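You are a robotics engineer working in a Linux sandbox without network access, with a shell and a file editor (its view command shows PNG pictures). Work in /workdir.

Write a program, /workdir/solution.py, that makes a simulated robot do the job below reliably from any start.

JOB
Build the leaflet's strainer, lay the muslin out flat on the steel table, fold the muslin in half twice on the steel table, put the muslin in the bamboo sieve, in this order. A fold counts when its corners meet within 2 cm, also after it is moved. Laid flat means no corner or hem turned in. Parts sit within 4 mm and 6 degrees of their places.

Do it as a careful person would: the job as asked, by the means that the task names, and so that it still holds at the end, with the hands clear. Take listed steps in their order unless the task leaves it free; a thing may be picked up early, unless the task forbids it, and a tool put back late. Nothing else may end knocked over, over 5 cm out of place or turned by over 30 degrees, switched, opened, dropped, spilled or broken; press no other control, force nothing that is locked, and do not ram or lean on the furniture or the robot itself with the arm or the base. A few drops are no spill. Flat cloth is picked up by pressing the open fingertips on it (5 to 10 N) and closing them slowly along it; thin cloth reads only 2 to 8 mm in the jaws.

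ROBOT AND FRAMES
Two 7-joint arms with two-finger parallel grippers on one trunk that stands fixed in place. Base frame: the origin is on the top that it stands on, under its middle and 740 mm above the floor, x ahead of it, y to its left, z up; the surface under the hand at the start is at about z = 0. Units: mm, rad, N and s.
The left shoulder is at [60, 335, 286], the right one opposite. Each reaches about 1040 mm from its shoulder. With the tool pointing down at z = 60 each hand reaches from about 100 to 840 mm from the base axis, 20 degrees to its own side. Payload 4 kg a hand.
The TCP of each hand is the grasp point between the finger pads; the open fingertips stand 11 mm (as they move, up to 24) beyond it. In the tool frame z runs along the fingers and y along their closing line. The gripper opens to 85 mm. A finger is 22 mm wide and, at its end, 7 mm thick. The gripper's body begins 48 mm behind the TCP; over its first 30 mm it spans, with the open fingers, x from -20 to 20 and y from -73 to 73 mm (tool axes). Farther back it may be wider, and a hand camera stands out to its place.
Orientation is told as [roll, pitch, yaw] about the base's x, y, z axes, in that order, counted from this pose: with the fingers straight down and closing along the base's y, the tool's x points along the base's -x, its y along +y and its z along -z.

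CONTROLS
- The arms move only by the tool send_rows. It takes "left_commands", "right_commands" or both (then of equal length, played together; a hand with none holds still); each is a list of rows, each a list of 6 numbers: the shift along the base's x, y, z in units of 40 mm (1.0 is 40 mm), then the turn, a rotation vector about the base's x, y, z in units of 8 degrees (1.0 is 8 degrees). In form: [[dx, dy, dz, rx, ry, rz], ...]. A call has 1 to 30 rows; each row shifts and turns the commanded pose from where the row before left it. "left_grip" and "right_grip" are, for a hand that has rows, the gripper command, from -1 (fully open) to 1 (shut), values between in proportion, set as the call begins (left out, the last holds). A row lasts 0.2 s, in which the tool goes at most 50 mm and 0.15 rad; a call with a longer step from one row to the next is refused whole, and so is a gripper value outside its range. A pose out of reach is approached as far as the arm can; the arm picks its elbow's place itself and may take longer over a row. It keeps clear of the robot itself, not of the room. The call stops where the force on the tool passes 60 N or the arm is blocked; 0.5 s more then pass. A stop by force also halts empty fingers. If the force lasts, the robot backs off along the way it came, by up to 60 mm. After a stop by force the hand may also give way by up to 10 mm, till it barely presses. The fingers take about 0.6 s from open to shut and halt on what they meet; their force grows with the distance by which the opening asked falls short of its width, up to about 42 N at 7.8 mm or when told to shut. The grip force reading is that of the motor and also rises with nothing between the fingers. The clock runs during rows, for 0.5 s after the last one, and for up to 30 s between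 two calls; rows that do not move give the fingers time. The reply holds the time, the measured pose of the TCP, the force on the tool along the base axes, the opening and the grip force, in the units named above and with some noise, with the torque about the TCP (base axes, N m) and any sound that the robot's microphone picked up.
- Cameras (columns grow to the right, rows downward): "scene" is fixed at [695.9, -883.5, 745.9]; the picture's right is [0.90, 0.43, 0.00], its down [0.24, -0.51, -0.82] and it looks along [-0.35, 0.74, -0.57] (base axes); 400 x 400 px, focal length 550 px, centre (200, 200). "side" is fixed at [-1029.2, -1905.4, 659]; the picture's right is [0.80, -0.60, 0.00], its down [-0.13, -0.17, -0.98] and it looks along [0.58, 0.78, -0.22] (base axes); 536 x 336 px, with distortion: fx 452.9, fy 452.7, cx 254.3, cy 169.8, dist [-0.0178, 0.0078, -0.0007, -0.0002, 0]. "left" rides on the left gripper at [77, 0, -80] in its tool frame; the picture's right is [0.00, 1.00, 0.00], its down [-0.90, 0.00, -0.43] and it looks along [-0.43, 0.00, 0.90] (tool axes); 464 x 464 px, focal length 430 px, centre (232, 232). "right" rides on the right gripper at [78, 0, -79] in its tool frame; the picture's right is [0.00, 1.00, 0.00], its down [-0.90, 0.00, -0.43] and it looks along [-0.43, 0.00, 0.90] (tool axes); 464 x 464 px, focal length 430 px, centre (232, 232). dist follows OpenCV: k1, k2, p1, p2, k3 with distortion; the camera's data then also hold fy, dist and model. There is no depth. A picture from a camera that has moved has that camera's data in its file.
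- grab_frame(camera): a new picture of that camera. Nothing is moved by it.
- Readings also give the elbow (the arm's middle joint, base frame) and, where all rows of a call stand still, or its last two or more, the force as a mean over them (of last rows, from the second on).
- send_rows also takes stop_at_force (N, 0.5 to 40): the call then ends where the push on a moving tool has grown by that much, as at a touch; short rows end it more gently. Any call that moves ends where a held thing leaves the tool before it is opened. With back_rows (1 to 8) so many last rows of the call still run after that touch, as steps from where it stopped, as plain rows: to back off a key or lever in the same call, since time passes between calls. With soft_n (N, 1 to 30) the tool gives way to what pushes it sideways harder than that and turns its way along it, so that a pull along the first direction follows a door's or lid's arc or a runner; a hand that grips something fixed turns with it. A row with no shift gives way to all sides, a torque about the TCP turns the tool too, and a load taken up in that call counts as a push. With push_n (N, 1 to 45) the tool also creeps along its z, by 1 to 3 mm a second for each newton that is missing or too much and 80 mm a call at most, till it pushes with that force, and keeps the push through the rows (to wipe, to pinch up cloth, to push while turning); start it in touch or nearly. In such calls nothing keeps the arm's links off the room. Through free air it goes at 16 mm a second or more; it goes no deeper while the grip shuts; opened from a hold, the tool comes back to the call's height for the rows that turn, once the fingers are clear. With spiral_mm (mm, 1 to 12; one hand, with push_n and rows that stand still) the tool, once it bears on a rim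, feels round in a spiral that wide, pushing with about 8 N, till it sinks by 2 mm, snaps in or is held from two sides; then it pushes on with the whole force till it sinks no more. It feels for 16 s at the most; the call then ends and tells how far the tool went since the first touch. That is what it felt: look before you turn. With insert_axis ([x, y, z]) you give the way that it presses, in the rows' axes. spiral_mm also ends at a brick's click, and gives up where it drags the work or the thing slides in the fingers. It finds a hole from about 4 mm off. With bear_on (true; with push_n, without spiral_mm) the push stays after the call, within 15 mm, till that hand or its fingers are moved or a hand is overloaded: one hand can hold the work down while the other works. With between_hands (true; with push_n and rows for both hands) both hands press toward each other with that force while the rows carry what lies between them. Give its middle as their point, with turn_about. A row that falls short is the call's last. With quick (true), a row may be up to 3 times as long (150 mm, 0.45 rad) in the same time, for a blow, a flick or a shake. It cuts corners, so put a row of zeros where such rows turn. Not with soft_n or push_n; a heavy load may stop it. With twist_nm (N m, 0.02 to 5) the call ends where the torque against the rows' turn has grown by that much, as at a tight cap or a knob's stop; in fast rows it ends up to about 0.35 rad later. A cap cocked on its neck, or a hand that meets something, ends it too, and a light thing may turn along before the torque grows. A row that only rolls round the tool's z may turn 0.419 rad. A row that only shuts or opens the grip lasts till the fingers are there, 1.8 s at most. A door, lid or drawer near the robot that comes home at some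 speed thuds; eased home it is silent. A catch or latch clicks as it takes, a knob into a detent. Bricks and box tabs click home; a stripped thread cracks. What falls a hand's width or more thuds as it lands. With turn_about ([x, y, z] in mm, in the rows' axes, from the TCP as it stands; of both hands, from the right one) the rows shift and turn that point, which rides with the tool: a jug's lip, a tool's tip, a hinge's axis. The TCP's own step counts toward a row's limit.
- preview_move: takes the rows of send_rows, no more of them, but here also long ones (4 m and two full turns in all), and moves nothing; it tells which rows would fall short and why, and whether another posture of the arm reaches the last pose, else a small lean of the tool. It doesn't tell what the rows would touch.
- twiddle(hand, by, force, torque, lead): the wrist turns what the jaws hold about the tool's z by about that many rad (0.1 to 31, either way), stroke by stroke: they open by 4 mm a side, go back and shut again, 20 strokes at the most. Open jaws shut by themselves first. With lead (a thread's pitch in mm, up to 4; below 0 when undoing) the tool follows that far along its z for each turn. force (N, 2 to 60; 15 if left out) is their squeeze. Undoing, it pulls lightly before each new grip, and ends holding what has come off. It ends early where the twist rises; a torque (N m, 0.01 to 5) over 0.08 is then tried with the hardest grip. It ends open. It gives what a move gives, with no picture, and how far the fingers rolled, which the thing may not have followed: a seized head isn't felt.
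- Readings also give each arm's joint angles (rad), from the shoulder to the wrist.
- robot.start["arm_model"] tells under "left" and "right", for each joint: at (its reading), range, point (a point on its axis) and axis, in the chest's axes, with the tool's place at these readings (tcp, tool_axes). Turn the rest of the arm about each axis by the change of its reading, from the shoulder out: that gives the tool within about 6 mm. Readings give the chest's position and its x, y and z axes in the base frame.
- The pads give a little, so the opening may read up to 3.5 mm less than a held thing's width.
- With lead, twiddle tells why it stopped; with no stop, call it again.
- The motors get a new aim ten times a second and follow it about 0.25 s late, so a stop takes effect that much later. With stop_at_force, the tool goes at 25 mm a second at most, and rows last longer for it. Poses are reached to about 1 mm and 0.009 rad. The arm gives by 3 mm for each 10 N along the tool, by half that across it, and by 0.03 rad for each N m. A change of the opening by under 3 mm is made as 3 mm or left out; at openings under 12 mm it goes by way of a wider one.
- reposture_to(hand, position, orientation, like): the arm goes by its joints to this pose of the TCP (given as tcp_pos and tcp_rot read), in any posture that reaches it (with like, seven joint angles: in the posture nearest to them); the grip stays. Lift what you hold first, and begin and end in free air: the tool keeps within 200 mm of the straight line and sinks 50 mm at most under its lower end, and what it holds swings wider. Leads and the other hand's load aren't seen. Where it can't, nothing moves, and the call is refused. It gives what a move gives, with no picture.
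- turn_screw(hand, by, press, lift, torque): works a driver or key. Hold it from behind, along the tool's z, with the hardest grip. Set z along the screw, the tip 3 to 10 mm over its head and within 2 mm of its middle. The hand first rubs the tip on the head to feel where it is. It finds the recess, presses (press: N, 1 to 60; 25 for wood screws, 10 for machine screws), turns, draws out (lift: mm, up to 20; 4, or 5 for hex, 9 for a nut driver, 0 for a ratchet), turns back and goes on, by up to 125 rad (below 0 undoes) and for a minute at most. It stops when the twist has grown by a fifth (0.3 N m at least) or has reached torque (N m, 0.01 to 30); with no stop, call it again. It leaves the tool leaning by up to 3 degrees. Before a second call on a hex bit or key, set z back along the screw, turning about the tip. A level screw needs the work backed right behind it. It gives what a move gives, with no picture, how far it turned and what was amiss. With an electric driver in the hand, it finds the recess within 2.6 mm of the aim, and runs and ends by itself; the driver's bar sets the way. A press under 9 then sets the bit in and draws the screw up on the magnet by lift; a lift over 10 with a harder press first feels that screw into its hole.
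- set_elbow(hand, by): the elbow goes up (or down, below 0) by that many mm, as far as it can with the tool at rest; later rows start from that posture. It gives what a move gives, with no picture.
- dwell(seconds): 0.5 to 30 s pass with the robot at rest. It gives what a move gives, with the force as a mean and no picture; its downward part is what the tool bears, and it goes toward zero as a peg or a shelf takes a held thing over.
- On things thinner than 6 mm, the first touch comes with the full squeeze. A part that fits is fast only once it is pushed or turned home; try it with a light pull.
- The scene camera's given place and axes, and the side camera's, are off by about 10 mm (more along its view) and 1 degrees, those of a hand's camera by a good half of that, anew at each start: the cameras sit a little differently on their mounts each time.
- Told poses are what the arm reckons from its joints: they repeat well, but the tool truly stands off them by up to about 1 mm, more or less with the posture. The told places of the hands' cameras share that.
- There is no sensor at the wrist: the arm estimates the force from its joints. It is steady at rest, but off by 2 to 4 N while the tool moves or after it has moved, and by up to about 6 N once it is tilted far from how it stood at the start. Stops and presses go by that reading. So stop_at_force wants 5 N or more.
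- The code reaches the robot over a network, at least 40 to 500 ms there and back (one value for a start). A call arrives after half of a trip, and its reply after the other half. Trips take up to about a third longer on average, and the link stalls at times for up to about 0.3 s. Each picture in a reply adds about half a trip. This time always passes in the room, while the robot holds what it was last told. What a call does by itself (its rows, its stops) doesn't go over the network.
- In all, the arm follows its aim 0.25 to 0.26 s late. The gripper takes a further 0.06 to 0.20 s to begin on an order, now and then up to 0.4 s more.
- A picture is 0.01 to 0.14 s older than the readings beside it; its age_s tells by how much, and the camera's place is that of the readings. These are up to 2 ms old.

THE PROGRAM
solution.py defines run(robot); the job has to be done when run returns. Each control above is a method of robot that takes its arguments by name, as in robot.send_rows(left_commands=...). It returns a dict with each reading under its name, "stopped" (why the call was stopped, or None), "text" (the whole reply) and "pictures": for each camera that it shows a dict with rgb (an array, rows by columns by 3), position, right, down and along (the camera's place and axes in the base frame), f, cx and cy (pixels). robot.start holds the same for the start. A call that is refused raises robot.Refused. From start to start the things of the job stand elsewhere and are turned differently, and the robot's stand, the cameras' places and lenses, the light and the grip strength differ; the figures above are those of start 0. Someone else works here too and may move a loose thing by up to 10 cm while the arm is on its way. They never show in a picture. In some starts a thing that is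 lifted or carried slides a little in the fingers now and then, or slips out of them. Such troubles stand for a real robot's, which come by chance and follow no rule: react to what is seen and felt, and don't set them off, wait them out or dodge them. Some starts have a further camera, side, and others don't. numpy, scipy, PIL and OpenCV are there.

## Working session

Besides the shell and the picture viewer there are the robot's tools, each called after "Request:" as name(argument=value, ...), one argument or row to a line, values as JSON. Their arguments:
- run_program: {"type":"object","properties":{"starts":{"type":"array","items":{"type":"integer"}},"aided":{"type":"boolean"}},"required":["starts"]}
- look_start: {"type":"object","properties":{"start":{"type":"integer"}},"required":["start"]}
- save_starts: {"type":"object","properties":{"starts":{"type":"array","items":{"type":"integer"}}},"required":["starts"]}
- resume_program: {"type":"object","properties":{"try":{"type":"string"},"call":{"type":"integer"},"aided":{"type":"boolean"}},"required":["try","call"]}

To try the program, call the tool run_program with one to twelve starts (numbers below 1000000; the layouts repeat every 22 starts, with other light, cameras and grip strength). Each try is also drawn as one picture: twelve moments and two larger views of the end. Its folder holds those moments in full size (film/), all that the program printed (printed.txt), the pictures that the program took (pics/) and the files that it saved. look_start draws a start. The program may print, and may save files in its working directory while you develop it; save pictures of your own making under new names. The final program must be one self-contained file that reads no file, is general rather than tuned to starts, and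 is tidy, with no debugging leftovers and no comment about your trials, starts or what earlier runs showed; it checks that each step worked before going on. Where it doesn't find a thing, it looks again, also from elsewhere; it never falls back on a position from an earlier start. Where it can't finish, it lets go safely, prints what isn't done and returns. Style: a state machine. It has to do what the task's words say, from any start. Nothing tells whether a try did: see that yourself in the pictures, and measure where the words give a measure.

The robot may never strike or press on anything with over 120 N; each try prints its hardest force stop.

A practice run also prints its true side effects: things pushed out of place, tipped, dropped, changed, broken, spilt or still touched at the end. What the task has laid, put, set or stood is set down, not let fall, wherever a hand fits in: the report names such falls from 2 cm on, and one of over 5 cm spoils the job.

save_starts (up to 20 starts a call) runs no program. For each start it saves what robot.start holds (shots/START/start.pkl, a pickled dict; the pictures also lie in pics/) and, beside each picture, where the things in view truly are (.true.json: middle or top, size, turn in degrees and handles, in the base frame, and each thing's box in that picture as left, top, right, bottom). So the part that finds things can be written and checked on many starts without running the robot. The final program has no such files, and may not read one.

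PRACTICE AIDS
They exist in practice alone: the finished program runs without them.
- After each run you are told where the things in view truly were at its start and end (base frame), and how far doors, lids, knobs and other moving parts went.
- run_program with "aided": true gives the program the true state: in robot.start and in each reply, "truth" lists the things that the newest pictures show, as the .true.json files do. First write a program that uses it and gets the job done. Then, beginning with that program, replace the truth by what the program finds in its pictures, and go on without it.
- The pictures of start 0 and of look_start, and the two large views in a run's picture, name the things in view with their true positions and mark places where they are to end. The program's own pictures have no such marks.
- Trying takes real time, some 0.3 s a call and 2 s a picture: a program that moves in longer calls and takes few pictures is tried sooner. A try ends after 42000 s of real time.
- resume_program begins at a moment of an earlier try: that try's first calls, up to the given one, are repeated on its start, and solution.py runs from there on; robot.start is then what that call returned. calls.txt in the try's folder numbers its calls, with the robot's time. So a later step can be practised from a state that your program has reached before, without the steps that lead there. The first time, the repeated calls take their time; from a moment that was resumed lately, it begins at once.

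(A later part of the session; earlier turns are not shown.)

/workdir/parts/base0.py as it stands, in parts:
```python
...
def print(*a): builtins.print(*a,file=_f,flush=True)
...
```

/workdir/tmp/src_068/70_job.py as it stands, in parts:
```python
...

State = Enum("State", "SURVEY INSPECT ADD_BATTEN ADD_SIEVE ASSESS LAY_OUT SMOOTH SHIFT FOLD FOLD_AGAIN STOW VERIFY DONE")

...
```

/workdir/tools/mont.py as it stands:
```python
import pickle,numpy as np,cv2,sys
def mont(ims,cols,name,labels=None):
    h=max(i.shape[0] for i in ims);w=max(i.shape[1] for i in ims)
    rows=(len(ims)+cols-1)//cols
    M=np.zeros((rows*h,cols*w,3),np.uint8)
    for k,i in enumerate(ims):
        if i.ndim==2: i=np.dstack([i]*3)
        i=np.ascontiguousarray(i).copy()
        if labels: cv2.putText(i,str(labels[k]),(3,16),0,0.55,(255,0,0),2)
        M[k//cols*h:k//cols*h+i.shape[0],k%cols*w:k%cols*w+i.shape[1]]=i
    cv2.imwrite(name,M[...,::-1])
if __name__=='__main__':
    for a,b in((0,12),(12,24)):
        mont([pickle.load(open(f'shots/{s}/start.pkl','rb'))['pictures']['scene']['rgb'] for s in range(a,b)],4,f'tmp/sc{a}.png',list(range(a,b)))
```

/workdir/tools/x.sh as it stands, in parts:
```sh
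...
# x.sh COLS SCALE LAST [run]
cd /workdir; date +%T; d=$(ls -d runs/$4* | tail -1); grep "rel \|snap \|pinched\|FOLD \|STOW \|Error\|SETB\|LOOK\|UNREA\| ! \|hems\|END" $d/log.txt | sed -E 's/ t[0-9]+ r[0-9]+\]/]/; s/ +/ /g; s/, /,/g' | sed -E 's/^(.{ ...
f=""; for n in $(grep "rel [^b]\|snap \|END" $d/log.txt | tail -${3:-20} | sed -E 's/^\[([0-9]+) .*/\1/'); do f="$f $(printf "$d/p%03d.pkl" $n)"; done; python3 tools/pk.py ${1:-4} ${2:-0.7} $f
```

Request:
run_program(
  starts=[118,119,120,121,122,123,124,125,126,127,128,129],
  aided=true,
)

```text
start 118: the program ran to its end; ended at 922 s after 380 calls; force stops 0; side effects: none; picture: runs/069_start118/film.png
truly, at the start (base frame, mm): sieve batten middle [455.0, 307.0, 13.0], turned -90.0 degrees; sieve batten middle [605.0, 271.0, 13.0], turned -72.0 degrees; bamboo sieve middle [269.0, 246.0, 21.0], turned 28.0 degrees; muslin middle [327.0, -68.0, 15.0], its own corners [[445.0, -82.0, 1.0], [393.0, -8.0, 1.0], [276.0, -82.0, 4.0], [253.0, -160.0, 1.0]], 24% lying open; steel table top [320.0, -4.0, 0.0], turned 90.0 degrees; bamboo sieve top [269.0, 246.0, 4.0], turned -152.0 degrees; strainer leaflet middle [608.0, -121.0, 133.0], turned -95.0 degrees; light switch rocker middle [734.0, 200.0, 453.0], turned to 7.0 degrees (shut -7.0, open 7.0); blue syrup pan middle [340.0, -320.0, 38.0], turned 0.0 degrees
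truly, at the end (base frame, mm): sieve batten middle [340.0, -375.0, 79.0], turned 0.0 degrees; sieve batten middle [340.0, -265.0, 79.0], turned 0.0 degrees; bamboo sieve middle [340.0, -321.0, 104.0], turned 1.0 degrees; muslin middle [374.0, 153.0, 2.0], its own corners [[542.0, 245.0, 13.0], [428.0, -31.0, 21.0], [174.0, 70.0, 1.0], [303.0, 357.0, 1.0]], 89% lying open; steel table top [320.0, -4.0, 0.0], turned 90.0 degrees; bamboo sieve top [340.0, -321.0, 87.0], turned -179.0 degrees; blue syrup pan middle [340.0, -320.0, 38.0], turned 0.0 degrees; light switch rocker middle [734.0, 200.0, 453.0], turned to 7.0 degrees (shut -7.0, open 7.0); strainer leaflet middle [608.0, -121.0, 133.0], turned -95.0 degrees
truly, parts that move: light switch rocker turns from -7 (shut) to 7 (open) degrees: 7 at the start, 7 to 7 on the way, 7 at the end
Done.

start 119: the program ran to its end; ended at 735 s after 323 calls; force stops 0; side effects: none; picture: runs/069_start119/film.png
truly, at the start (base frame, mm): sieve batten middle [465.0, 250.0, 13.0], turned -90.0 degrees; sieve batten middle [602.0, 236.0, 13.0], turned 137.0 degrees; bamboo sieve middle [283.0, 208.0, 21.0], turned 72.0 degrees; muslin middle [299.0, -77.0, 16.0], its own corners [[401.0, -110.0, 1.0], [358.0, -21.0, 2.0], [204.0, -40.0, 4.0], [217.0, -161.0, 1.0]], 21% lying open; steel table top [320.0, -54.0, 0.0], turned 90.0 degrees; bamboo sieve top [283.0, 208.0, 4.0], turned -108.0 degrees; strainer leaflet middle [620.0, -113.0, 133.0], turned -93.0 degrees; light switch rocker middle [734.0, 150.0, 453.0], turned to 7.0 degrees (shut -7.0, open 7.0); blue syrup pan middle [340.0, -370.0, 38.0], turned 0.0 degrees
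truly, at the end (base frame, mm): sieve batten middle [341.0, -425.0, 79.0], turned 0.0 degrees; sieve batten middle [340.0, -315.0, 79.0], turned 180.0 degrees; bamboo sieve middle [340.0, -370.0, 104.0], turned 90.0 degrees; muslin middle [334.0, 188.0, 5.0], its own corners [[393.0, 113.0, 1.0], [413.0, 110.0, 10.0], [396.0, 120.0, 2.0], [396.0, 121.0, 33.0]], 25% lying open; steel table top [320.0, -54.0, 0.0], turned 90.0 degrees; bamboo sieve top [340.0, -370.0, 87.0], turned 180.0 degrees; blue syrup pan middle [340.0, -370.0, 38.0], turned 0.0 degrees; light switch rocker middle [734.0, 150.0, 453.0], turned to 7.0 degrees (shut -7.0, open 7.0)
truly, parts that move: light switch rocker turns from -7 (shut) to 7 (open) degrees: 7 at the start, 7 to 7 on the way, 7 at the end
ASSESS: the left hand fell short of its place
ASSESS: the left hand fell short of its place
ASSESS: the left hand fell short of its place
ASSESS: the left hand fell short of its place
ASSESS: the left hand fell short of its place
ASSESS: the left hand fell short of its place
ASSESS: the left hand fell short of its place
ASSESS: the left hand fell short of its place
Not done: putting the muslin in the sieve.

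start 120: the program ran to its end; ended at 1028 s after 440 calls; force stops 0; side effects: none; picture: runs/069_start120/film.png
truly, at the start (base frame, mm): sieve batten middle [448.0, 312.0, 13.0], turned -98.0 degrees; sieve batten middle [594.0, 312.0, 13.0], turned -66.0 degrees; bamboo sieve middle [244.0, 220.0, 21.0], turned 95.0 degrees; muslin middle [380.0, -42.0, 16.0], its own corners [[486.0, -92.0, 1.0], [465.0, 6.0, 2.0], [295.0, -72.0, 1.0], [322.0, -144.0, 1.0]], 24% lying open; steel table top [320.0, -4.0, 0.0], turned 90.0 degrees; bamboo sieve top [244.0, 220.0, 4.0], turned -85.0 degrees; strainer leaflet middle [600.0, -118.0, 133.0], turned -83.0 degrees; light switch rocker middle [735.0, 200.0, 453.0], turned to 7.0 degrees (shut -7.0, open 7.0); blue syrup pan middle [340.0, -320.0, 38.0], turned 0.0 degrees
truly, at the end (base frame, mm): sieve batten middle [341.0, -376.0, 79.0], turned 0.0 degrees; sieve batten middle [340.0, -266.0, 79.0], turned 0.0 degrees; bamboo sieve middle [340.0, -319.0, 104.0], turned 90.0 degrees; muslin middle [298.0, -5.0, 2.0], its own corners [[438.0, -171.0, 2.0], [464.0, 141.0, 9.0], [150.0, 155.0, 12.0], [138.0, -138.0, 16.0]], 94% lying open; steel table top [320.0, -4.0, 0.0], turned 90.0 degrees; bamboo sieve top [340.0, -319.0, 87.0], turned -180.0 degrees; blue syrup pan middle [340.0, -320.0, 38.0], turned 0.0 degrees; light switch rocker middle [735.0, 200.0, 453.0], turned to 7.0 degrees (shut -7.0, open 7.0); strainer leaflet middle [600.0, -118.0, 133.0], turned -83.0 degrees
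truly, parts that move: light switch rocker turns from -7 (shut) to 7 (open) degrees: 7 at the start, 7 to 7 on the way, 7 at the end
ADD_BATTEN: stopped in row 7 (left hand): the held thing left the tool; the commanded pose is now the measured one
ADD_BATTEN: stopped in row 3 (left hand): the held thing left the tool; the commanded pose is now the measured one
Done.

start 121: the program ran to its end; ended at 798 s after 352 calls; force stops 0; side effects: none; picture: runs/069_start121/film.png
truly, at the start (base frame, mm): sieve batten middle [460.0, 290.0, 13.0], turned -88.0 degrees; sieve batten middle [575.0, 210.0, 13.0], turned -91.0 degrees; bamboo sieve middle [311.0, 260.0, 21.0], turned 3.0 degrees; muslin middle [349.0, 15.0, 15.0], its own corners [[467.0, -4.0, 4.0], [419.0, 71.0, 1.0], [286.0, -18.0, 1.0], [314.0, -83.0, 3.0]], 24% lying open; steel table top [320.0, -4.0, 0.0], turned 90.0 degrees; bamboo sieve top [311.0, 260.0, 4.0], turned -177.0 degrees; strainer leaflet middle [605.0, -160.0, 133.0], turned -92.0 degrees; blue syrup pan middle [340.0, -320.0, 38.0], turned 0.0 degrees; light switch rocker middle [734.0, 200.0, 453.0], turned to 7.0 degrees (shut -7.0, open 7.0)
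truly, at the end (base frame, mm): sieve batten middle [340.0, -264.0, 79.0], turned 0.0 degrees; sieve batten middle [340.0, -375.0, 79.0], turned 0.0 degrees; bamboo sieve middle [340.0, -319.0, 104.0], turned 0.0 degrees; muslin middle [335.0, 162.0, 2.0], its own corners [[126.0, 98.0, 6.0], [396.0, -21.0, 15.0], [543.0, 222.0, 3.0], [281.0, 338.0, 7.0]], 93% lying open; steel table top [320.0, -4.0, 0.0], turned 90.0 degrees; bamboo sieve top [340.0, -319.0, 87.0], turned -180.0 degrees; blue syrup pan middle [340.0, -320.0, 38.0], turned 0.0 degrees; strainer leaflet middle [605.0, -160.0, 133.0], turned -92.0 degrees; light switch rocker middle [734.0, 200.0, 453.0], turned to 7.0 degrees (shut -7.0, open 7.0)
truly, parts that move: light switch rocker turns from -7 (shut) to 7 (open) degrees: 7 at the start, 7 to 7 on the way, 7 at the end
LAY_OUT: the muslin is not between the fingers
Done.

start 122: the program ran to its end; ended at 824 s after 370 calls; force stops 0; side effects: none; picture: runs/069_start122/film.png
truly, at the start (base frame, mm): sieve batten middle [495.0, 222.0, 13.0], turned -89.0 degrees; sieve batten middle [628.0, 295.0, 13.0], turned -80.0 degrees; bamboo sieve middle [269.0, 219.0, 21.0], turned -100.0 degrees; muslin middle [258.0, -27.0, 16.0], its own corners [[380.0, 12.0, 2.0], [315.0, 80.0, 2.0], [193.0, -60.0, 1.0], [263.0, -137.0, 1.0]], 27% lying open; steel table top [320.0, -4.0, 0.0], turned 90.0 degrees; bamboo sieve top [269.0, 219.0, 4.0], turned 80.0 degrees; strainer leaflet middle [602.0, -176.0, 133.0], turned -91.0 degrees; blue syrup pan middle [340.0, -320.0, 38.0], turned 0.0 degrees; light switch rocker middle [734.0, 200.0, 453.0], turned to 7.0 degrees (shut -7.0, open 7.0)
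truly, at the end (base frame, mm): sieve batten middle [341.0, -375.0, 79.0], turned 0.0 degrees; sieve batten middle [341.0, -265.0, 79.0], turned 0.0 degrees; bamboo sieve middle [341.0, -320.0, 104.0], turned -90.0 degrees; muslin middle [417.0, 231.0, 5.0], its own corners [[497.0, 171.0, 11.0], [460.0, 155.0, 3.0], [497.0, 177.0, 1.0], [471.0, 146.0, 11.0]], 25% lying open; steel table top [320.0, -4.0, 0.0], turned 90.0 degrees; bamboo sieve top [341.0, -320.0, 87.0], turned -180.0 degrees; blue syrup pan middle [340.0, -320.0, 38.0], turned 0.0 degrees; strainer leaflet middle [602.0, -176.0, 133.0], turned -91.0 degrees; light switch rocker middle [734.0, 200.0, 453.0], turned to 7.0 degrees (shut -7.0, open 7.0)
truly, parts that move: light switch rocker turns from -7 (shut) to 7 (open) degrees: 7 at the start, 7 to 7 on the way, 7 at the end
ADD_BATTEN: stopped in row 5 (left hand): the held thing left the tool; the commanded pose is now the measured one
ADD_BATTEN: stopped in row 26 (left hand): the held thing left the tool; the commanded pose is now the measured one
ASSESS: the left hand fell short of its place
ASSESS: the left hand fell short of its place
ASSESS: the left hand fell short of its place
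ASSESS: the left hand fell short of its place
ASSESS: the left hand fell short of its place
ASSESS: the left hand fell short of its place
ASSESS: the left hand fell short of its place
ASSESS: the left hand fell short of its place
Not done: putting the muslin in the sieve.

start 123: the program ran to its end; ended at 895 s after 354 calls; force stops 0; side effects: none; picture: runs/069_start123/film.png
truly, at the start (base frame, mm): sieve batten middle [452.0, 262.0, 13.0], turned -89.0 degrees; sieve batten middle [556.0, 225.0, 13.0], turned -65.0 degrees; bamboo sieve middle [273.0, 264.0, 21.0], turned 12.0 degrees; muslin middle [288.0, 19.0, 16.0], its own corners [[396.0, 32.0, 4.0], [325.0, 86.0, 1.0], [246.0, -22.0, 12.0], [278.0, -93.0, 1.0]], 23% lying open; steel table top [320.0, -4.0, 0.0], turned 90.0 degrees; bamboo sieve top [273.0, 264.0, 4.0], turned -168.0 degrees; strainer leaflet middle [607.0, -159.0, 133.0], turned -96.0 degrees; light switch rocker middle [735.0, 200.0, 453.0], turned to 7.0 degrees (shut -7.0, open 7.0); blue syrup pan middle [340.0, -320.0, 38.0], turned 0.0 degrees
truly, at the end (base frame, mm): sieve batten middle [341.0, -375.0, 79.0], turned 0.0 degrees; sieve batten middle [340.0, -265.0, 79.0], turned 0.0 degrees; bamboo sieve middle [340.0, -318.0, 104.0], turned 0.0 degrees; muslin middle [419.0, 237.0, 5.0], its own corners [[471.0, 165.0, 7.0], [486.0, 162.0, 6.0], [501.0, 169.0, 6.0], [495.0, 181.0, 4.0]], 26% lying open; steel table top [320.0, -4.0, 0.0], turned 90.0 degrees; bamboo sieve top [340.0, -318.0, 87.0], turned -180.0 degrees; blue syrup pan middle [340.0, -320.0, 38.0], turned 0.0 degrees; strainer leaflet middle [607.0, -159.0, 133.0], turned -96.0 degrees; light switch rocker middle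 [735.0, 200.0, 453.0], turned to 7.0 degrees (shut -7.0, open 7.0)
truly, parts that move: light switch rocker turns from -7 (shut) to 7 (open) degrees: 7 at the start, 7 to 7 on the way, 7 at the end
ASSESS: the left hand fell short of its place
ASSESS: the left hand fell short of its place
ASSESS: the left hand fell short of its place
ASSESS: the left hand fell short of its place
ASSESS: the left hand fell short of its place
ASSESS: the left hand fell short of its place
Not done: putting the muslin in the sieve.

start 124: the program ran to its end; ended at 814 s after 346 calls; force stops 0; side effects: none; picture: runs/069_start124/film.png
truly, at the start (base frame, mm): sieve batten middle [436.0, 286.0, 13.0], turned -112.0 degrees; sieve batten middle [594.0, 298.0, 13.0], turned 58.0 degrees; bamboo sieve middle [229.0, 214.0, 21.0], turned -89.0 degrees; muslin middle [296.0, -33.0, 15.0], its own corners [[411.0, -34.0, 1.0], [353.0, 38.0, 2.0], [229.0, -60.0, 5.0], [232.0, -128.0, 1.0]], 23% lying open; steel table top [320.0, -4.0, 0.0], turned 90.0 degrees; bamboo sieve top [229.0, 214.0, 4.0], turned 91.0 degrees; strainer leaflet middle [590.0, -178.0, 133.0], turned -91.0 degrees; blue syrup pan middle [340.0, -320.0, 38.0], turned 0.0 degrees; light switch rocker middle [735.0, 200.0, 453.0], turned to 7.0 degrees (shut -7.0, open 7.0)
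truly, at the end (base frame, mm): sieve batten middle [341.0, -375.0, 79.0], turned -180.0 degrees; sieve batten middle [340.0, -265.0, 79.0], turned 0.0 degrees; bamboo sieve middle [341.0, -320.0, 104.0], turned -90.0 degrees; muslin middle [413.0, 235.0, 9.0], its own corners [[418.0, 256.0, 12.0], [479.0, 165.0, 5.0], [479.0, 167.0, 11.0], [468.0, 153.0, 10.0]], 24% lying open; steel table top [320.0, -4.0, 0.0], turned 90.0 degrees; bamboo sieve top [341.0, -320.0, 87.0], turned -180.0 degrees; blue syrup pan middle [340.0, -320.0, 38.0], turned 0.0 degrees; strainer leaflet middle [590.0, -178.0, 133.0], turned -91.0 degrees; light switch rocker middle [735.0, 200.0, 453.0], turned to 7.0 degrees (shut -7.0, open 7.0)
truly, parts that move: light switch rocker turns from -7 (shut) to 7 (open) degrees: 7 at the start, 7 to 7 on the way, 7 at the end
ADD_SIEVE: the fingers met something above the sieve
ASSESS: the left hand fell short of its place
ASSESS: the left hand fell short of its place
ASSESS: the left hand fell short of its place
ASSESS: the left hand fell short of its place
ASSESS: the left hand fell short of its place
ASSESS: the left hand fell short of its place
ASSESS: the left hand fell short of its place
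Not done: putting the muslin in the sieve.

start 125: the program ran to its end; ended at 846 s after 372 calls; force stops 0; side effects: none; picture: runs/069_start125/film.png
truly, at the start (base frame, mm): sieve batten middle [442.0, 260.0, 13.0], turned -86.0 degrees; sieve batten middle [590.0, 158.0, 13.0], turned -50.0 degrees; bamboo sieve middle [269.0, 189.0, 21.0], turned 75.0 degrees; muslin middle [382.0, -80.0, 14.0], its own corners [[494.0, -104.0, 1.0], [461.0, -7.0, 1.0], [313.0, -92.0, 1.0], [300.0, -175.0, 1.0]], 26% lying open; steel table top [320.0, -55.0, 0.0], turned 90.0 degrees; bamboo sieve top [269.0, 189.0, 4.0], turned -105.0 degrees; strainer leaflet middle [609.0, -188.0, 133.0], turned -90.0 degrees; light switch rocker middle [735.0, 150.0, 453.0], turned to 7.0 degrees (shut -7.0, open 7.0); blue syrup pan middle [340.0, -370.0, 38.0], turned 0.0 degrees
truly, at the end (base frame, mm): sieve batten middle [340.0, -425.0, 79.0], turned 0.0 degrees; sieve batten middle [342.0, -316.0, 79.0], turned 0.0 degrees; bamboo sieve middle [340.0, -370.0, 104.0], turned 91.0 degrees; muslin middle [379.0, 150.0, 5.0], its own corners [[427.0, 68.0, 12.0], [434.0, 74.0, 1.0], [486.0, 111.0, 5.0], [484.0, 112.0, 4.0]], 29% lying open; steel table top [320.0, -55.0, 0.0], turned 90.0 degrees; bamboo sieve top [340.0, -370.0, 87.0], turned -179.0 degrees; blue syrup pan middle [340.0, -370.0, 38.0], turned 0.0 degrees; strainer leaflet middle [609.0, -188.0, 133.0], turned -90.0 degrees
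truly, parts that move: light switch rocker turns from -7 (shut) to 7 (open) degrees: 7 at the start, 7 to 7 on the way, 7 at the end
Done.

start 126: the program ran to its end; ended at 673 s after 344 calls; force stops 0; side effects: none; picture: runs/069_start126/film.png
truly, at the start (base frame, mm): sieve batten middle [442.0, 219.0, 13.0], turned -84.0 degrees; sieve batten middle [590.0, 238.0, 13.0], turned -44.0 degrees; bamboo sieve middle [245.0, 278.0, 21.0], turned 6.0 degrees; muslin middle [298.0, -41.0, 14.0], its own corners [[413.0, -60.0, 3.0], [362.0, 12.0, 2.0], [226.0, -43.0, 1.0], [212.0, -123.0, 1.0]], 23% lying open; steel table top [320.0, -4.0, 0.0], turned 90.0 degrees; bamboo sieve top [245.0, 278.0, 4.0], turned -174.0 degrees; strainer leaflet middle [613.0, -194.0, 133.0], turned -93.0 degrees; light switch rocker middle [735.0, 200.0, 453.0], turned to 7.0 degrees (shut -7.0, open 7.0); blue syrup pan middle [340.0, -320.0, 38.0], turned 0.0 degrees
truly, at the end (base frame, mm): sieve batten middle [341.0, -376.0, 79.0], turned 0.0 degrees; sieve batten middle [340.0, -265.0, 79.0], turned 0.0 degrees; bamboo sieve middle [341.0, -319.0, 104.0], turned 1.0 degrees; muslin middle [310.0, 154.0, 3.0], its own corners [[360.0, 329.0, 5.0], [148.0, 126.0, 10.0], [289.0, -56.0, 1.0], [509.0, 160.0, 1.0]], 81% lying open; steel table top [320.0, -4.0, 0.0], turned 90.0 degrees; bamboo sieve top [341.0, -319.0, 87.0], turned -179.0 degrees; blue syrup pan middle [340.0, -320.0, 38.0], turned 0.0 degrees; strainer leaflet middle [613.0, -194.0, 133.0], turned -93.0 degrees; light switch rocker middle [735.0, 200.0, 453.0], turned to 7.0 degrees (shut -7.0, open 7.0)
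truly, parts that move: light switch rocker turns from -7 (shut) to 7 (open) degrees: 7 at the start, 7 to 7 on the way, 7 at the end
SHIFT: stopped in row 3 (right hand): the held thing left the tool; the commanded pose is now the measured one
Done.

start 127: the program ran to its end; ended at 913 s after 365 calls; force stops 0; side effects: none; picture: runs/069_start127/film.png
truly, at the start (base frame, mm): sieve batten middle [459.0, 315.0, 13.0], turned -89.0 degrees; sieve batten middle [530.0, 196.0, 13.0], turned 91.0 degrees; bamboo sieve middle [251.0, 209.0, 21.0], turned -94.0 degrees; muslin middle [312.0, -73.0, 16.0], its own corners [[433.0, -80.0, 6.0], [370.0, -15.0, 1.0], [218.0, -80.0, 1.0], [323.0, -198.0, 1.0]], 25% lying open; steel table top [320.0, -4.0, 0.0], turned 90.0 degrees; bamboo sieve top [251.0, 209.0, 4.0], turned 86.0 degrees; strainer leaflet middle [594.0, -169.0, 133.0], turned -86.0 degrees; blue syrup pan middle [340.0, -320.0, 38.0], turned 0.0 degrees
truly, at the end (base frame, mm): sieve batten middle [340.0, -265.0, 79.0], turned 0.0 degrees; sieve batten middle [341.0, -375.0, 79.0], turned 180.0 degrees; bamboo sieve middle [340.0, -318.0, 104.0], turned -90.0 degrees; muslin middle [406.0, 235.0, 4.0], its own corners [[371.0, 174.0, 3.0], [353.0, 183.0, 3.0], [336.0, 159.0, 3.0], [329.0, 159.0, 2.0]], 25% lying open; steel table top [320.0, -4.0, 0.0], turned 90.0 degrees; bamboo sieve top [340.0, -318.0, 87.0], turned -180.0 degrees; blue syrup pan middle [340.0, -320.0, 38.0], turned 0.0 degrees; strainer leaflet middle [594.0, -169.0, 133.0], turned -86.0 degrees
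ADD_BATTEN: stopped in row 4 (right hand): the held thing left the tool; the commanded pose is now the measured one
LAY_OUT: stopped in row 5 (left hand): the arm was blocked (arm near the other arm); the commanded pose is now the measured one
ASSESS: the left hand fell short of its place
ASSESS: the left hand fell short of its place
ASSESS: the left hand fell short of its place
ASSESS: the left hand fell short of its place
ASSESS: the left hand fell short of its place
Not done: putting the muslin in the sieve.

start 128: the program ran to its end; ended at 944 s after 400 calls; force stops 0; side effects: none; picture: runs/069_start128/film.png
truly, at the start (base frame, mm): sieve batten middle [399.0, 202.0, 13.0], turned -76.0 degrees; sieve batten middle [537.0, 227.0, 13.0], turned -94.0 degrees; bamboo sieve middle [209.0, 152.0, 21.0], turned 5.0 degrees; muslin middle [268.0, -90.0, 17.0], its own corners [[367.0, -131.0, 3.0], [345.0, -59.0, 1.0], [178.0, -75.0, 1.0], [214.0, -183.0, 1.0]], 23% lying open; steel table top [320.0, -54.0, 0.0], turned 90.0 degrees; bamboo sieve top [209.0, 152.0, 4.0], turned -175.0 degrees; strainer leaflet middle [599.0, -168.0, 133.0], turned -94.0 degrees; light switch rocker middle [734.0, 150.0, 453.0], turned to 7.0 degrees (shut -7.0, open 7.0); blue syrup pan middle [340.0, -370.0, 38.0], turned 0.0 degrees
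truly, at the end (base frame, mm): sieve batten middle [343.0, -422.0, 79.0], turned 1.0 degrees; sieve batten middle [340.0, -312.0, 79.0], turned -179.0 degrees; bamboo sieve middle [340.0, -367.0, 104.0], turned 1.0 degrees; muslin middle [338.0, 189.0, 6.0], its own corners [[356.0, 142.0, 12.0], [414.0, 105.0, 5.0], [412.0, 117.0, 9.0], [377.0, 129.0, 2.0]], 25% lying open; steel table top [320.0, -54.0, 0.0], turned 90.0 degrees; bamboo sieve top [340.0, -367.0, 87.0], turned -179.0 degrees; blue syrup pan middle [341.0, -367.0, 38.0], turned 1.0 degrees; strainer leaflet middle [599.0, -168.0, 133.0], turned -94.0 degrees; light switch rocker middle [734.0, 150.0, 453.0], turned to 7.0 degrees (shut -7.0, open 7.0)
truly, parts that move: light switch rocker turns from -7 (shut) to 7 (open) degrees: 7 at the start, 7 to 7 on the way, 7 at the end
SMOOTH: the right hand fell short of its place
ASSESS: the left hand fell short of its place
ASSESS: the left hand fell short of its place
ASSESS: the left hand fell short of its place
Not done: putting the muslin in the sieve.

start 129: the program ran to its end; ended at 899 s after 384 calls; force stops 0; side effects: none; picture: runs/069_start129/film.png
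truly, at the start (base frame, mm): sieve batten middle [437.0, 232.0, 13.0], turned -98.0 degrees; sieve batten middle [608.0, 234.0, 13.0], turned -107.0 degrees; bamboo sieve middle [257.0, 243.0, 21.0], turned -105.0 degrees; muslin middle [359.0, 0.0, 13.0], its own corners [[474.0, -48.0, 1.0], [431.0, 48.0, 1.0], [294.0, 5.0, 7.0], [302.0, -107.0, 1.0]], 28% lying open; steel table top [320.0, -4.0, 0.0], turned 90.0 degrees; bamboo sieve top [257.0, 243.0, 4.0], turned 75.0 degrees; strainer leaflet middle [587.0, -141.0, 133.0], turned -87.0 degrees; light switch rocker middle [734.0, 200.0, 453.0], turned to 7.0 degrees (shut -7.0, open 7.0); blue syrup pan middle [340.0, -320.0, 38.0], turned 0.0 degrees
truly, at the end (base frame, mm): sieve batten middle [340.0, -375.0, 79.0], turned -180.0 degrees; sieve batten middle [340.0, -265.0, 79.0], turned 180.0 degrees; bamboo sieve middle [340.0, -319.0, 104.0], turned -90.0 degrees; muslin middle [445.0, 162.0, 3.0], its own corners [[602.0, 203.0, 7.0], [609.0, 242.0, 1.0], [422.0, 6.0, 9.0], [375.0, 0.0, 12.0]], 51% lying open; steel table top [320.0, -4.0, 0.0], turned 90.0 degrees; bamboo sieve top [340.0, -319.0, 87.0], turned -180.0 degrees; blue syrup pan middle [340.0, -320.0, 38.0], turned 0.0 degrees; strainer leaflet middle [587.0, -141.0, 133.0], turned -87.0 degrees; light switch rocker middle [734.0, 200.0, 453.0], turned to 7.0 degrees (shut -7.0, open 7.0)
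truly, parts that move: light switch rocker turns from -7 (shut) to 7 (open) degrees: 7 at the start, 7 to 7 on the way, 7 at the end
ADD_SIEVE: the sieve is not between the fingers
Done.
```

```bash
cd /workdir; cat > tools/fs.py <<'E'
# fold summary of a run: fs.py RUN [snap letters]
import sys,glob,re,json,numpy as np
AB=dict(LAY_OUT='LAY',SMOOTH='sm',SHIFT='SH',FOLD='F1',FOLD_AGAIN='F2',STOW='ST')
def corners(b):
    m=re.search(r'\[\[[-\d, \[\]]*?\]\]',b); return np.array(json.loads(m[0])) if m else None
def gaps(C,folds):
    D=np.linalg.norm(C[:,None]-C,axis=2); P=np.linalg.norm((C[:,None]-C)[...,:2],axis=2)
    if folds==2: return f'<{P.max():.0f}/{D.max():.0f}>'
    pr=min((((0,1),(2,3)),((0,3),(1,2))),key=lambda pr:sum(D[p] for p in pr))
    return '<'+','.join(f'{P[p]:.0f}/{D[p]:.0f}' for p in pr)+'>'
for d in sorted(glob.glob(f'/workdir/runs/{sys.argv[1]}*')):
    L=open(d+'/log.txt').read().split('\n'); s='== '+d[-11:]; folds=0; last=''
    for l in L:
        n=l[1:].split(' ')[0]; b=re.sub(r'\s+',' ',l.split('] ',1)[-1])
        if b.startswith('VAR'): s+=' '+re.sub("[{}':, ]",'',b[4:])
        elif b.startswith('BUILT'): s+=' r'+re.search(r' r(\d+)',l)[1]
        elif b.startswith('STATE') and b[6:] in AB:
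            if b[6:] in ('FOLD','FOLD_AGAIN','STOW'): print(s); s='  '
            s+=f' {AB[b[6:]]}'+(f'@{n}' if b[6:]!='SMOOTH' else ''); folds=dict(LAY_OUT=0,FOLD=1,FOLD_AGAIN=2).get(b[6:],folds)
        elif b.startswith('STATE') and b[6:] not in ('SURVEY','INSPECT','ADD_BATTEN','ADD_SIEVE','ASSESS','VERIFY'): s+=f' {b[6:]}@{n}'
        elif b.startswith('GRASP'): s+=('T' if b[6]=='4' else 'H')+('f' if 'True' in b else '')
        elif b.startswith('pinched') and folds: s+=' w'+b[9:b.index(']')].replace(' ','')
        elif b.startswith('UNREA'): s+='X'
        elif b.startswith('stroke'): s+='.'
        elif b.startswith('snap') and len(sys.argv)>2 and b[5] in sys.argv[2] and folds==2 and corners(b) is not None: s+=f'\n      {n}{b[5]} '+str(corners(b).tolist()).replace(' ','')
        elif b.startswith('LOOK'):
            C=corners(b); s+=f' {b.split()[2][1:]}'+(gaps(C,folds) if folds and C is not None else '')
        elif b.startswith('END'): s+=' END'+(gaps(corners(b),2) if corners(b) is not None else '')
        elif b.startswith('SETBACK'):
            s+=' !'+(b[-22:] if b!=last else ''); last=b
        elif 'Error' in b: s+=' '+b
    print(s+' r'+re.search(r' r(\d+)',L[-2])[1])
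E
python3 tools/fs.py 069 scu
```

```text
== 69_start118 leaf1side-1 r261 .23 LAY@119T .61 LAY@136H .9 LAY@152H .94 sm.... .94 sm. .95 LAY@211Hf .87 sm.... .87 sm.... .87 sm.... .87 LAY@304Hf .86 sm.... .86 sm.... .87 r2440
== 69_start119 leaf1side-1 r278 .19 LAY@117T .34 LAY@134T .5 LAY@150H .87 sm..... .87 LAY@199Hf .96
   F1@215 w1.6,1.9 .47<12/16,22/31> sm.. .48<20/22,12/24>
   F2@254
      262s [[395,116,1],[414,115,10],[394,422,14],[399,411,-25]] w2.4
      270c [[395,116,1],[414,116,10],[396,421,16],[389,401,-26]]
      280u [[393,113,1],[413,110,10],[396,120,2],[396,121,33]] .24<20/33> !ell short of its place .24<20/33> ! .24<20/33> ! .24<20/33> ! .24<20/33> ! .24<20/33> ! .24<20/33> ! .24<20/33> ! r1800
== 69_start120 leaf0side-1 !s now the measured one !s now the measured one r404 .21 LAY@199T .68 LAY@217H .95 sm.. .95 LAY@247Hf .93 sm... .93 sm... .93 sm.... .93 LAY@325Hf .9 sm.... .94 sm.. .94 sm.. .94 LAY@391Hf .93 sm.. .93 sm.. .93 r2535
== 69_start121 leaf0side1 r238 .23 LAY@117T .42 LAY@133T .67 LAY@149H .75 LAY@166T !ot between the fingers .75 LAY@182H .75 LAY@198H .86 sm..... .9 sm... .9 LAY@267Hf .91 sm..... .93 sm. .9 sm.. .92 LAY@334Hf .92 r2561
== 69_start122 leaf0side-1 !s now the measured one !s now the measured one r346 .26 LAY@164T .7 LAY@181H .94 sm.. .94 LAY@210Hf .93 sm..... .96
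   F1@256 w1.9,1.9 .48<9/9,8/10> sm.. .48<22/24,41/43>
   F2@293
      301s [[493,452,11],[480,470,1],[497,182,1],[471,149,12]] w1.9
      309c [[495,455,6],[479,473,-3],[497,183,1],[472,150,12]]
      319u [[497,171,11],[460,155,3],[497,177,1],[471,146,11]] .24<43/43> !ell short of its place .24<43/43> ! .24<43/43> ! .24<43/43> ! .24<43/43> ! .24<43/43> ! .24<43/43> ! .24<43/43> ! r1708
== 69_start123 leaf0side1 r272 .22 LAY@116T .7 LAY@133H .81 LAY@150T .84 LAY@168H .92 sm..... .92 sm.. .93 LAY@228Hf .95
   F1@245 w2.0,2.0 .48<15/15,24/24> sm... .47<13/13,16/16>
   F2@288
      297s [[483,476,4],[485,167,8],[499,174,11],[492,472,-7]] w8.0
      305c [[482,475,3],[485,167,8],[499,174,11],[491,474,-1]]
      315u [[471,165,7],[486,162,6],[501,169,6],[495,181,4]] .25<30/30> !ell short of its place .25<30/30> ! .25<30/30> ! .25<30/30> ! .25<30/30> ! .25<30/30> ! r2189
== 69_start124 leaf0side-1 !ething above the sieve r296 .22 LAY@135T .6 LAY@152H .88 LAY@168H .94 sm.. .95 LAY@200Hf .94 sm... .96
   F1@237 w1.7,2.0 .48<18/23,8/13> sm.. .47<51/52,3/6>
   F2@275
      283s [[488,437,13],[480,170,5],[479,172,11],[468,472,-26]] w6.4
      291c [[488,437,13],[480,170,5],[479,172,11],[463,476,-21]]
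      301u [[418,256,12],[479,165,5],[479,167,11],[468,153,10]] .23<114/115> !ell short of its place .23<114/115> ! .23<114/115> ! .23<114/115> ! .23<114/115> ! .23<114/115> ! .23<114/115> ! r1783
== 69_start125 leaf0side-1 r257 .25 LAY@118T .75 LAY@135H .93 sm..... .93 LAY@180Hf .91 sm..... .92 sm... .92 sm...... .93 SH@277 .93
   F1@288 w1.8,1.8 .48<17/18,1/1> sm.. .48<17/18,1/2>
   F2@324
      333s [[491,404,-19],[475,423,-16],[492,118,5],[491,118,4]] w2.1
      341c [[488,401,-20],[472,428,-8],[492,118,5],[491,118,4]]
      351u [[493,133,25],[477,112,6],[493,116,4],[491,117,3]] .24<26/32> sm.. .28<73/73> r2481
== 69_start126 leaf0side-1 r242 .21 LAY@117T .77 LAY@133H .96 LAY@152Hf .96
   F1@171 w1.6,1.6 .47<26/29,10/10> sm.. .49<36/36,56/56> SH@211 !s now the measured one .49<34/35,54/54> LAY@222T .36 LAY@239T .4 LAY@257T .39 LAY@274T .35 LAY@292T .4 LAY@309T .81 LAY@327H .81 r2527
== 69_start127 leaf0side1 !s now the measured one r320 .23 LAY@142T !s now the measured one .3 LAY@159T .63 LAY@176H .89 sm..... .94 sm. .94 LAY@230Hf .95 sm.. .95 sm. .95
   F1@270 w1.6,1.6 .47<7/7,8/8> sm.. .47<6/6,6/6>
   F2@306
      314s [[340,470,13],[340,464,13],[336,162,4],[330,162,3]] w1.9
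      322c [[339,471,13],[339,464,14],[336,162,4],[330,162,3]]
      332u [[371,174,3],[353,183,3],[336,159,3],[329,159,2]] .25<45/45> !ell short of its place .25<45/45> ! .25<45/45> ! .25<45/45> ! .25<45/45> ! r2219
== 69_start128 leaf1side-1 r282 .21 LAY@118T .58 LAY@134H .65 LAY@152H .77 LAY@172T .94 sm...... .93 sm... .94 LAY@242Hf .93 sm... !ell short of its place .92 sm.. .92 sm.. .92
   F1@316 w1.6,1.6 .46<20/22,7/7> sm.. .46<24/29,12/13>
   F2@355
      363s [[400,406,16],[414,104,5],[412,115,9],[406,427,-5]] w2.0
      371c [[399,412,14],[414,108,5],[412,119,9],[406,426,-14]]
      381u [[356,142,12],[414,105,5],[412,117,9],[377,129,2]] .24<69/69> !ell short of its place .24<69/69> ! .24<69/69> ! r2624
== 69_start129 leaf0side1 !ot between the fingers r286 .27 LAY@137T .31 LAY@156T .8 LAY@176T .88 sm...... .9 sm..... .89 sm..... .9 LAY@293Hf .93 sm..... .95 sm. .95
   F1@347 w1.6,2.0 .49<17/18,13/15> sm.. .49<40/40,47/47> r2505
```

```bash
cd /workdir; cat tools/ort.py; cat tools/lib.py; for s in 122 124 126 129; do grep -c LOOK runs/069_start$s/log.txt; grep "LOOK\|STATE FOLD" runs/069_start$s/log.txt | awk '{print $4,$5,$6}' | tr '\n' ';'; echo; done
```

```text
# ort.py COLS HALF CELL run:lookindex ...
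exec(open('/workdir/tools/lib.py').read())
ims=[];lab=[]
for a in sys.argv[4:]:
    d,j=a.split(':'); d=glob.glob(f'/workdir/runs/{d}')[0]; room=room_of(d)
    l=[l for l in open(d+'/log.txt') if ' LOOK ' in l][int(j)]; n=int(l[1:].split()[0]); k=int(l.split('LOOK ')[1].split()[0])
    VS=[loadc(x,room) for x in [x for x in sorted(glob.glob(d+'/p*.pkl')) if int(x.split('/p')[-1][:-4])<=n][-k:]]
    o=find_cloth(VS,room); ims.append(ortho(VS,o,half=float(sys.argv[2]),cell=float(sys.argv[3]))); lab.append(d[-8:]+':'+str(n))
mont(ims,int(sys.argv[1]),'/workdir/tmp/v.png',lab)
import glob,pickle,sys,time
sys.path.insert(0,'/workdir/tools')
from mont import mont
for f in sorted(glob.glob('/workdir/src/[1-8]*.py')): exec(compile(open(f).read(),f,'exec'))
np.set_printoptions(precision=1,suppress=True,linewidth=200)
def load(f,mounts):
    r=pickle.load(open(f,'rb')); h,p=list(r['pictures'].items())[0]; a=r['arms']
    v=View(p,h,mounts[h],r.get('casts',{}).get(h)); rr=np.degrees(a[h+'_tcp_rot']); q=pose(*a[h+'_tcp_pos'],*rr[::-1])
    for b in finger_boxes(a[h+'_gripper_width']): v.hide(to_base(q,box_corners(b)))
    v.truth=r.get('truth'); v.arms=a
    return v
def draw(v,things,sc=1):
    im=cv2.resize(v.rgb.astype(np.uint8),None,fx=sc,fy=sc,interpolation=cv2.INTER_CUBIC)
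    m=cv2.resize(v.clear,im.shape[1::-1])==0; im[m]=im[m]//2+np.array([0,60,0],np.uint8)
    for t in things:
        P,_=outline_points(t,v)
        for p in v.project(to_base(t.pose,P)): cv2.circle(im,tuple(int(x) for x in np.clip((p+.5)*sc,-1e4,1e4)),0 if sc<1.5 else 1,(0,255,0),-1)
    return im
def loadp(f):
    r=pickle.load(open(f,'rb')); return load(f,r['mounts'])
def tr(v,name): return [t for t in v.truth if name in t['name'] and 'centre' in t]
def room_of(d):
    st=pickle.load(open(d+'/state.pk','rb')); room=Room(); room.wall,room.right_edge,room.left_edge=st['table']
    room.things=[Thing(s,np.array(st[s.name])) for s in (LEAFLET,PAN,SIEVE)]; return room
def loadc(f,room):
    v=loadp(f); a=v.arms; o=OTHER[v.hand]; q=pose(*a[o+'_tcp_pos'],*np.degrees(a[o+'_tcp_rot'])[::-1])
    for *c,r in hand_balls(q,a[o+'_gripper_width']): v.hide(c+box_corners([(-r,r)]*3)@v.told_axes.T)
    return v
def ortho(views,o,c=None,half=260,cell=1.6):
    c=np.round(o.middle if c is None else c); G=Grid(tuple(c-half),tuple(c+half),cell)
    ms=[(sample(v.balanced,v.project(at_height(G.points,2))),v.from_above(v.warmth,G,2)[1]) for v in views]
    im=ms[0][0]*0.5
    for a,s in ms[::-1]: im[s]=a[s]
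    im=np.clip(im,0,255).astype(np.uint8); P=lambda p:tuple(np.round(G.pixel(p)).astype(int).tolist())
    if o is not None:
        for p in o.points[::2]: cv2.circle(im,P(p),0,(0,255,0),-1)
        for p in o.hidden: cv2.circle(im,P(p),1,(255,128,0),-1)
        for t in o.tips: cv2.line(im,P(t.place),P(t.place+t.outward*(170-t.angle)/3),(255,255,0),1)
    for t in tr(views[0],'muslin') if views[0].truth else []:
        for i,q in enumerate(t.get('own_corners',[])): cv2.circle(im,P(q),4,[(255,0,0),(0,200,0),(0,0,255),(255,0,255)][i],1)
    return im[::-1,::-1].copy()
16
LOOK 2 0.26;LOOK 2 0.7;LOOK 2 0.94;LOOK 2 0.94;LOOK 2 0.93;LOOK 2 0.96;STATE FOLD ;LOOK 2 0.48;LOOK 2 0.48;STATE FOLD_AGAIN ;LOOK 2 0.24;LOOK 2 0.24;LOOK 2 0.24;LOOK 2 0.24;LOOK 2 0.24;LOOK 2 0.24;LOOK 2 0.24;LOOK 2 0.24;
16
LOOK 2 0.22;LOOK 2 0.6;LOOK 2 0.88;LOOK 2 0.94;LOOK 2 0.95;LOOK 2 0.94;LOOK 2 0.96;STATE FOLD ;LOOK 2 0.48;LOOK 2 0.47;STATE FOLD_AGAIN ;LOOK 2 0.23;LOOK 2 0.23;LOOK 2 0.23;LOOK 2 0.23;LOOK 2 0.23;LOOK 2 0.23;LOOK 2 0.23;
14
LOOK 2 0.21;LOOK 2 0.77;LOOK 4 0.96;LOOK 4 0.96;STATE FOLD ;LOOK 2 0.47;LOOK 4 0.49;LOOK 2 0.49;LOOK 2 0.36;LOOK 2 0.4;LOOK 2 0.39;LOOK 2 0.35;LOOK 2 0.4;LOOK 2 0.81;LOOK 2 0.81;
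12
LOOK 2 0.27;LOOK 2 0.31;LOOK 4 0.8;LOOK 2 0.88;LOOK 2 0.9;LOOK 4 0.89;LOOK 2 0.9;LOOK 2 0.93;LOOK 2 0.95;LOOK 2 0.95;STATE FOLD ;LOOK 2 0.49;LOOK 2 0.49;
```

```bash
cd /workdir; sed -i 's/im=ms\[0\]\[0\]\*0.5/im=ms[0][0]*0.5/; s/    if o is not None:/    if o is not None and cell>1.3:/' tools/lib.py; python3 tools/ort.py 3 240 1.1 '069*122:5' '069*122:6' '069*122:7' '069*124:6' '069*124:7' '069*124:8' '069*126:3' '069*126:4' '069*126:5' '069*129:9' '069*129:10' '069*129:11'
```

```text
(no output)
```

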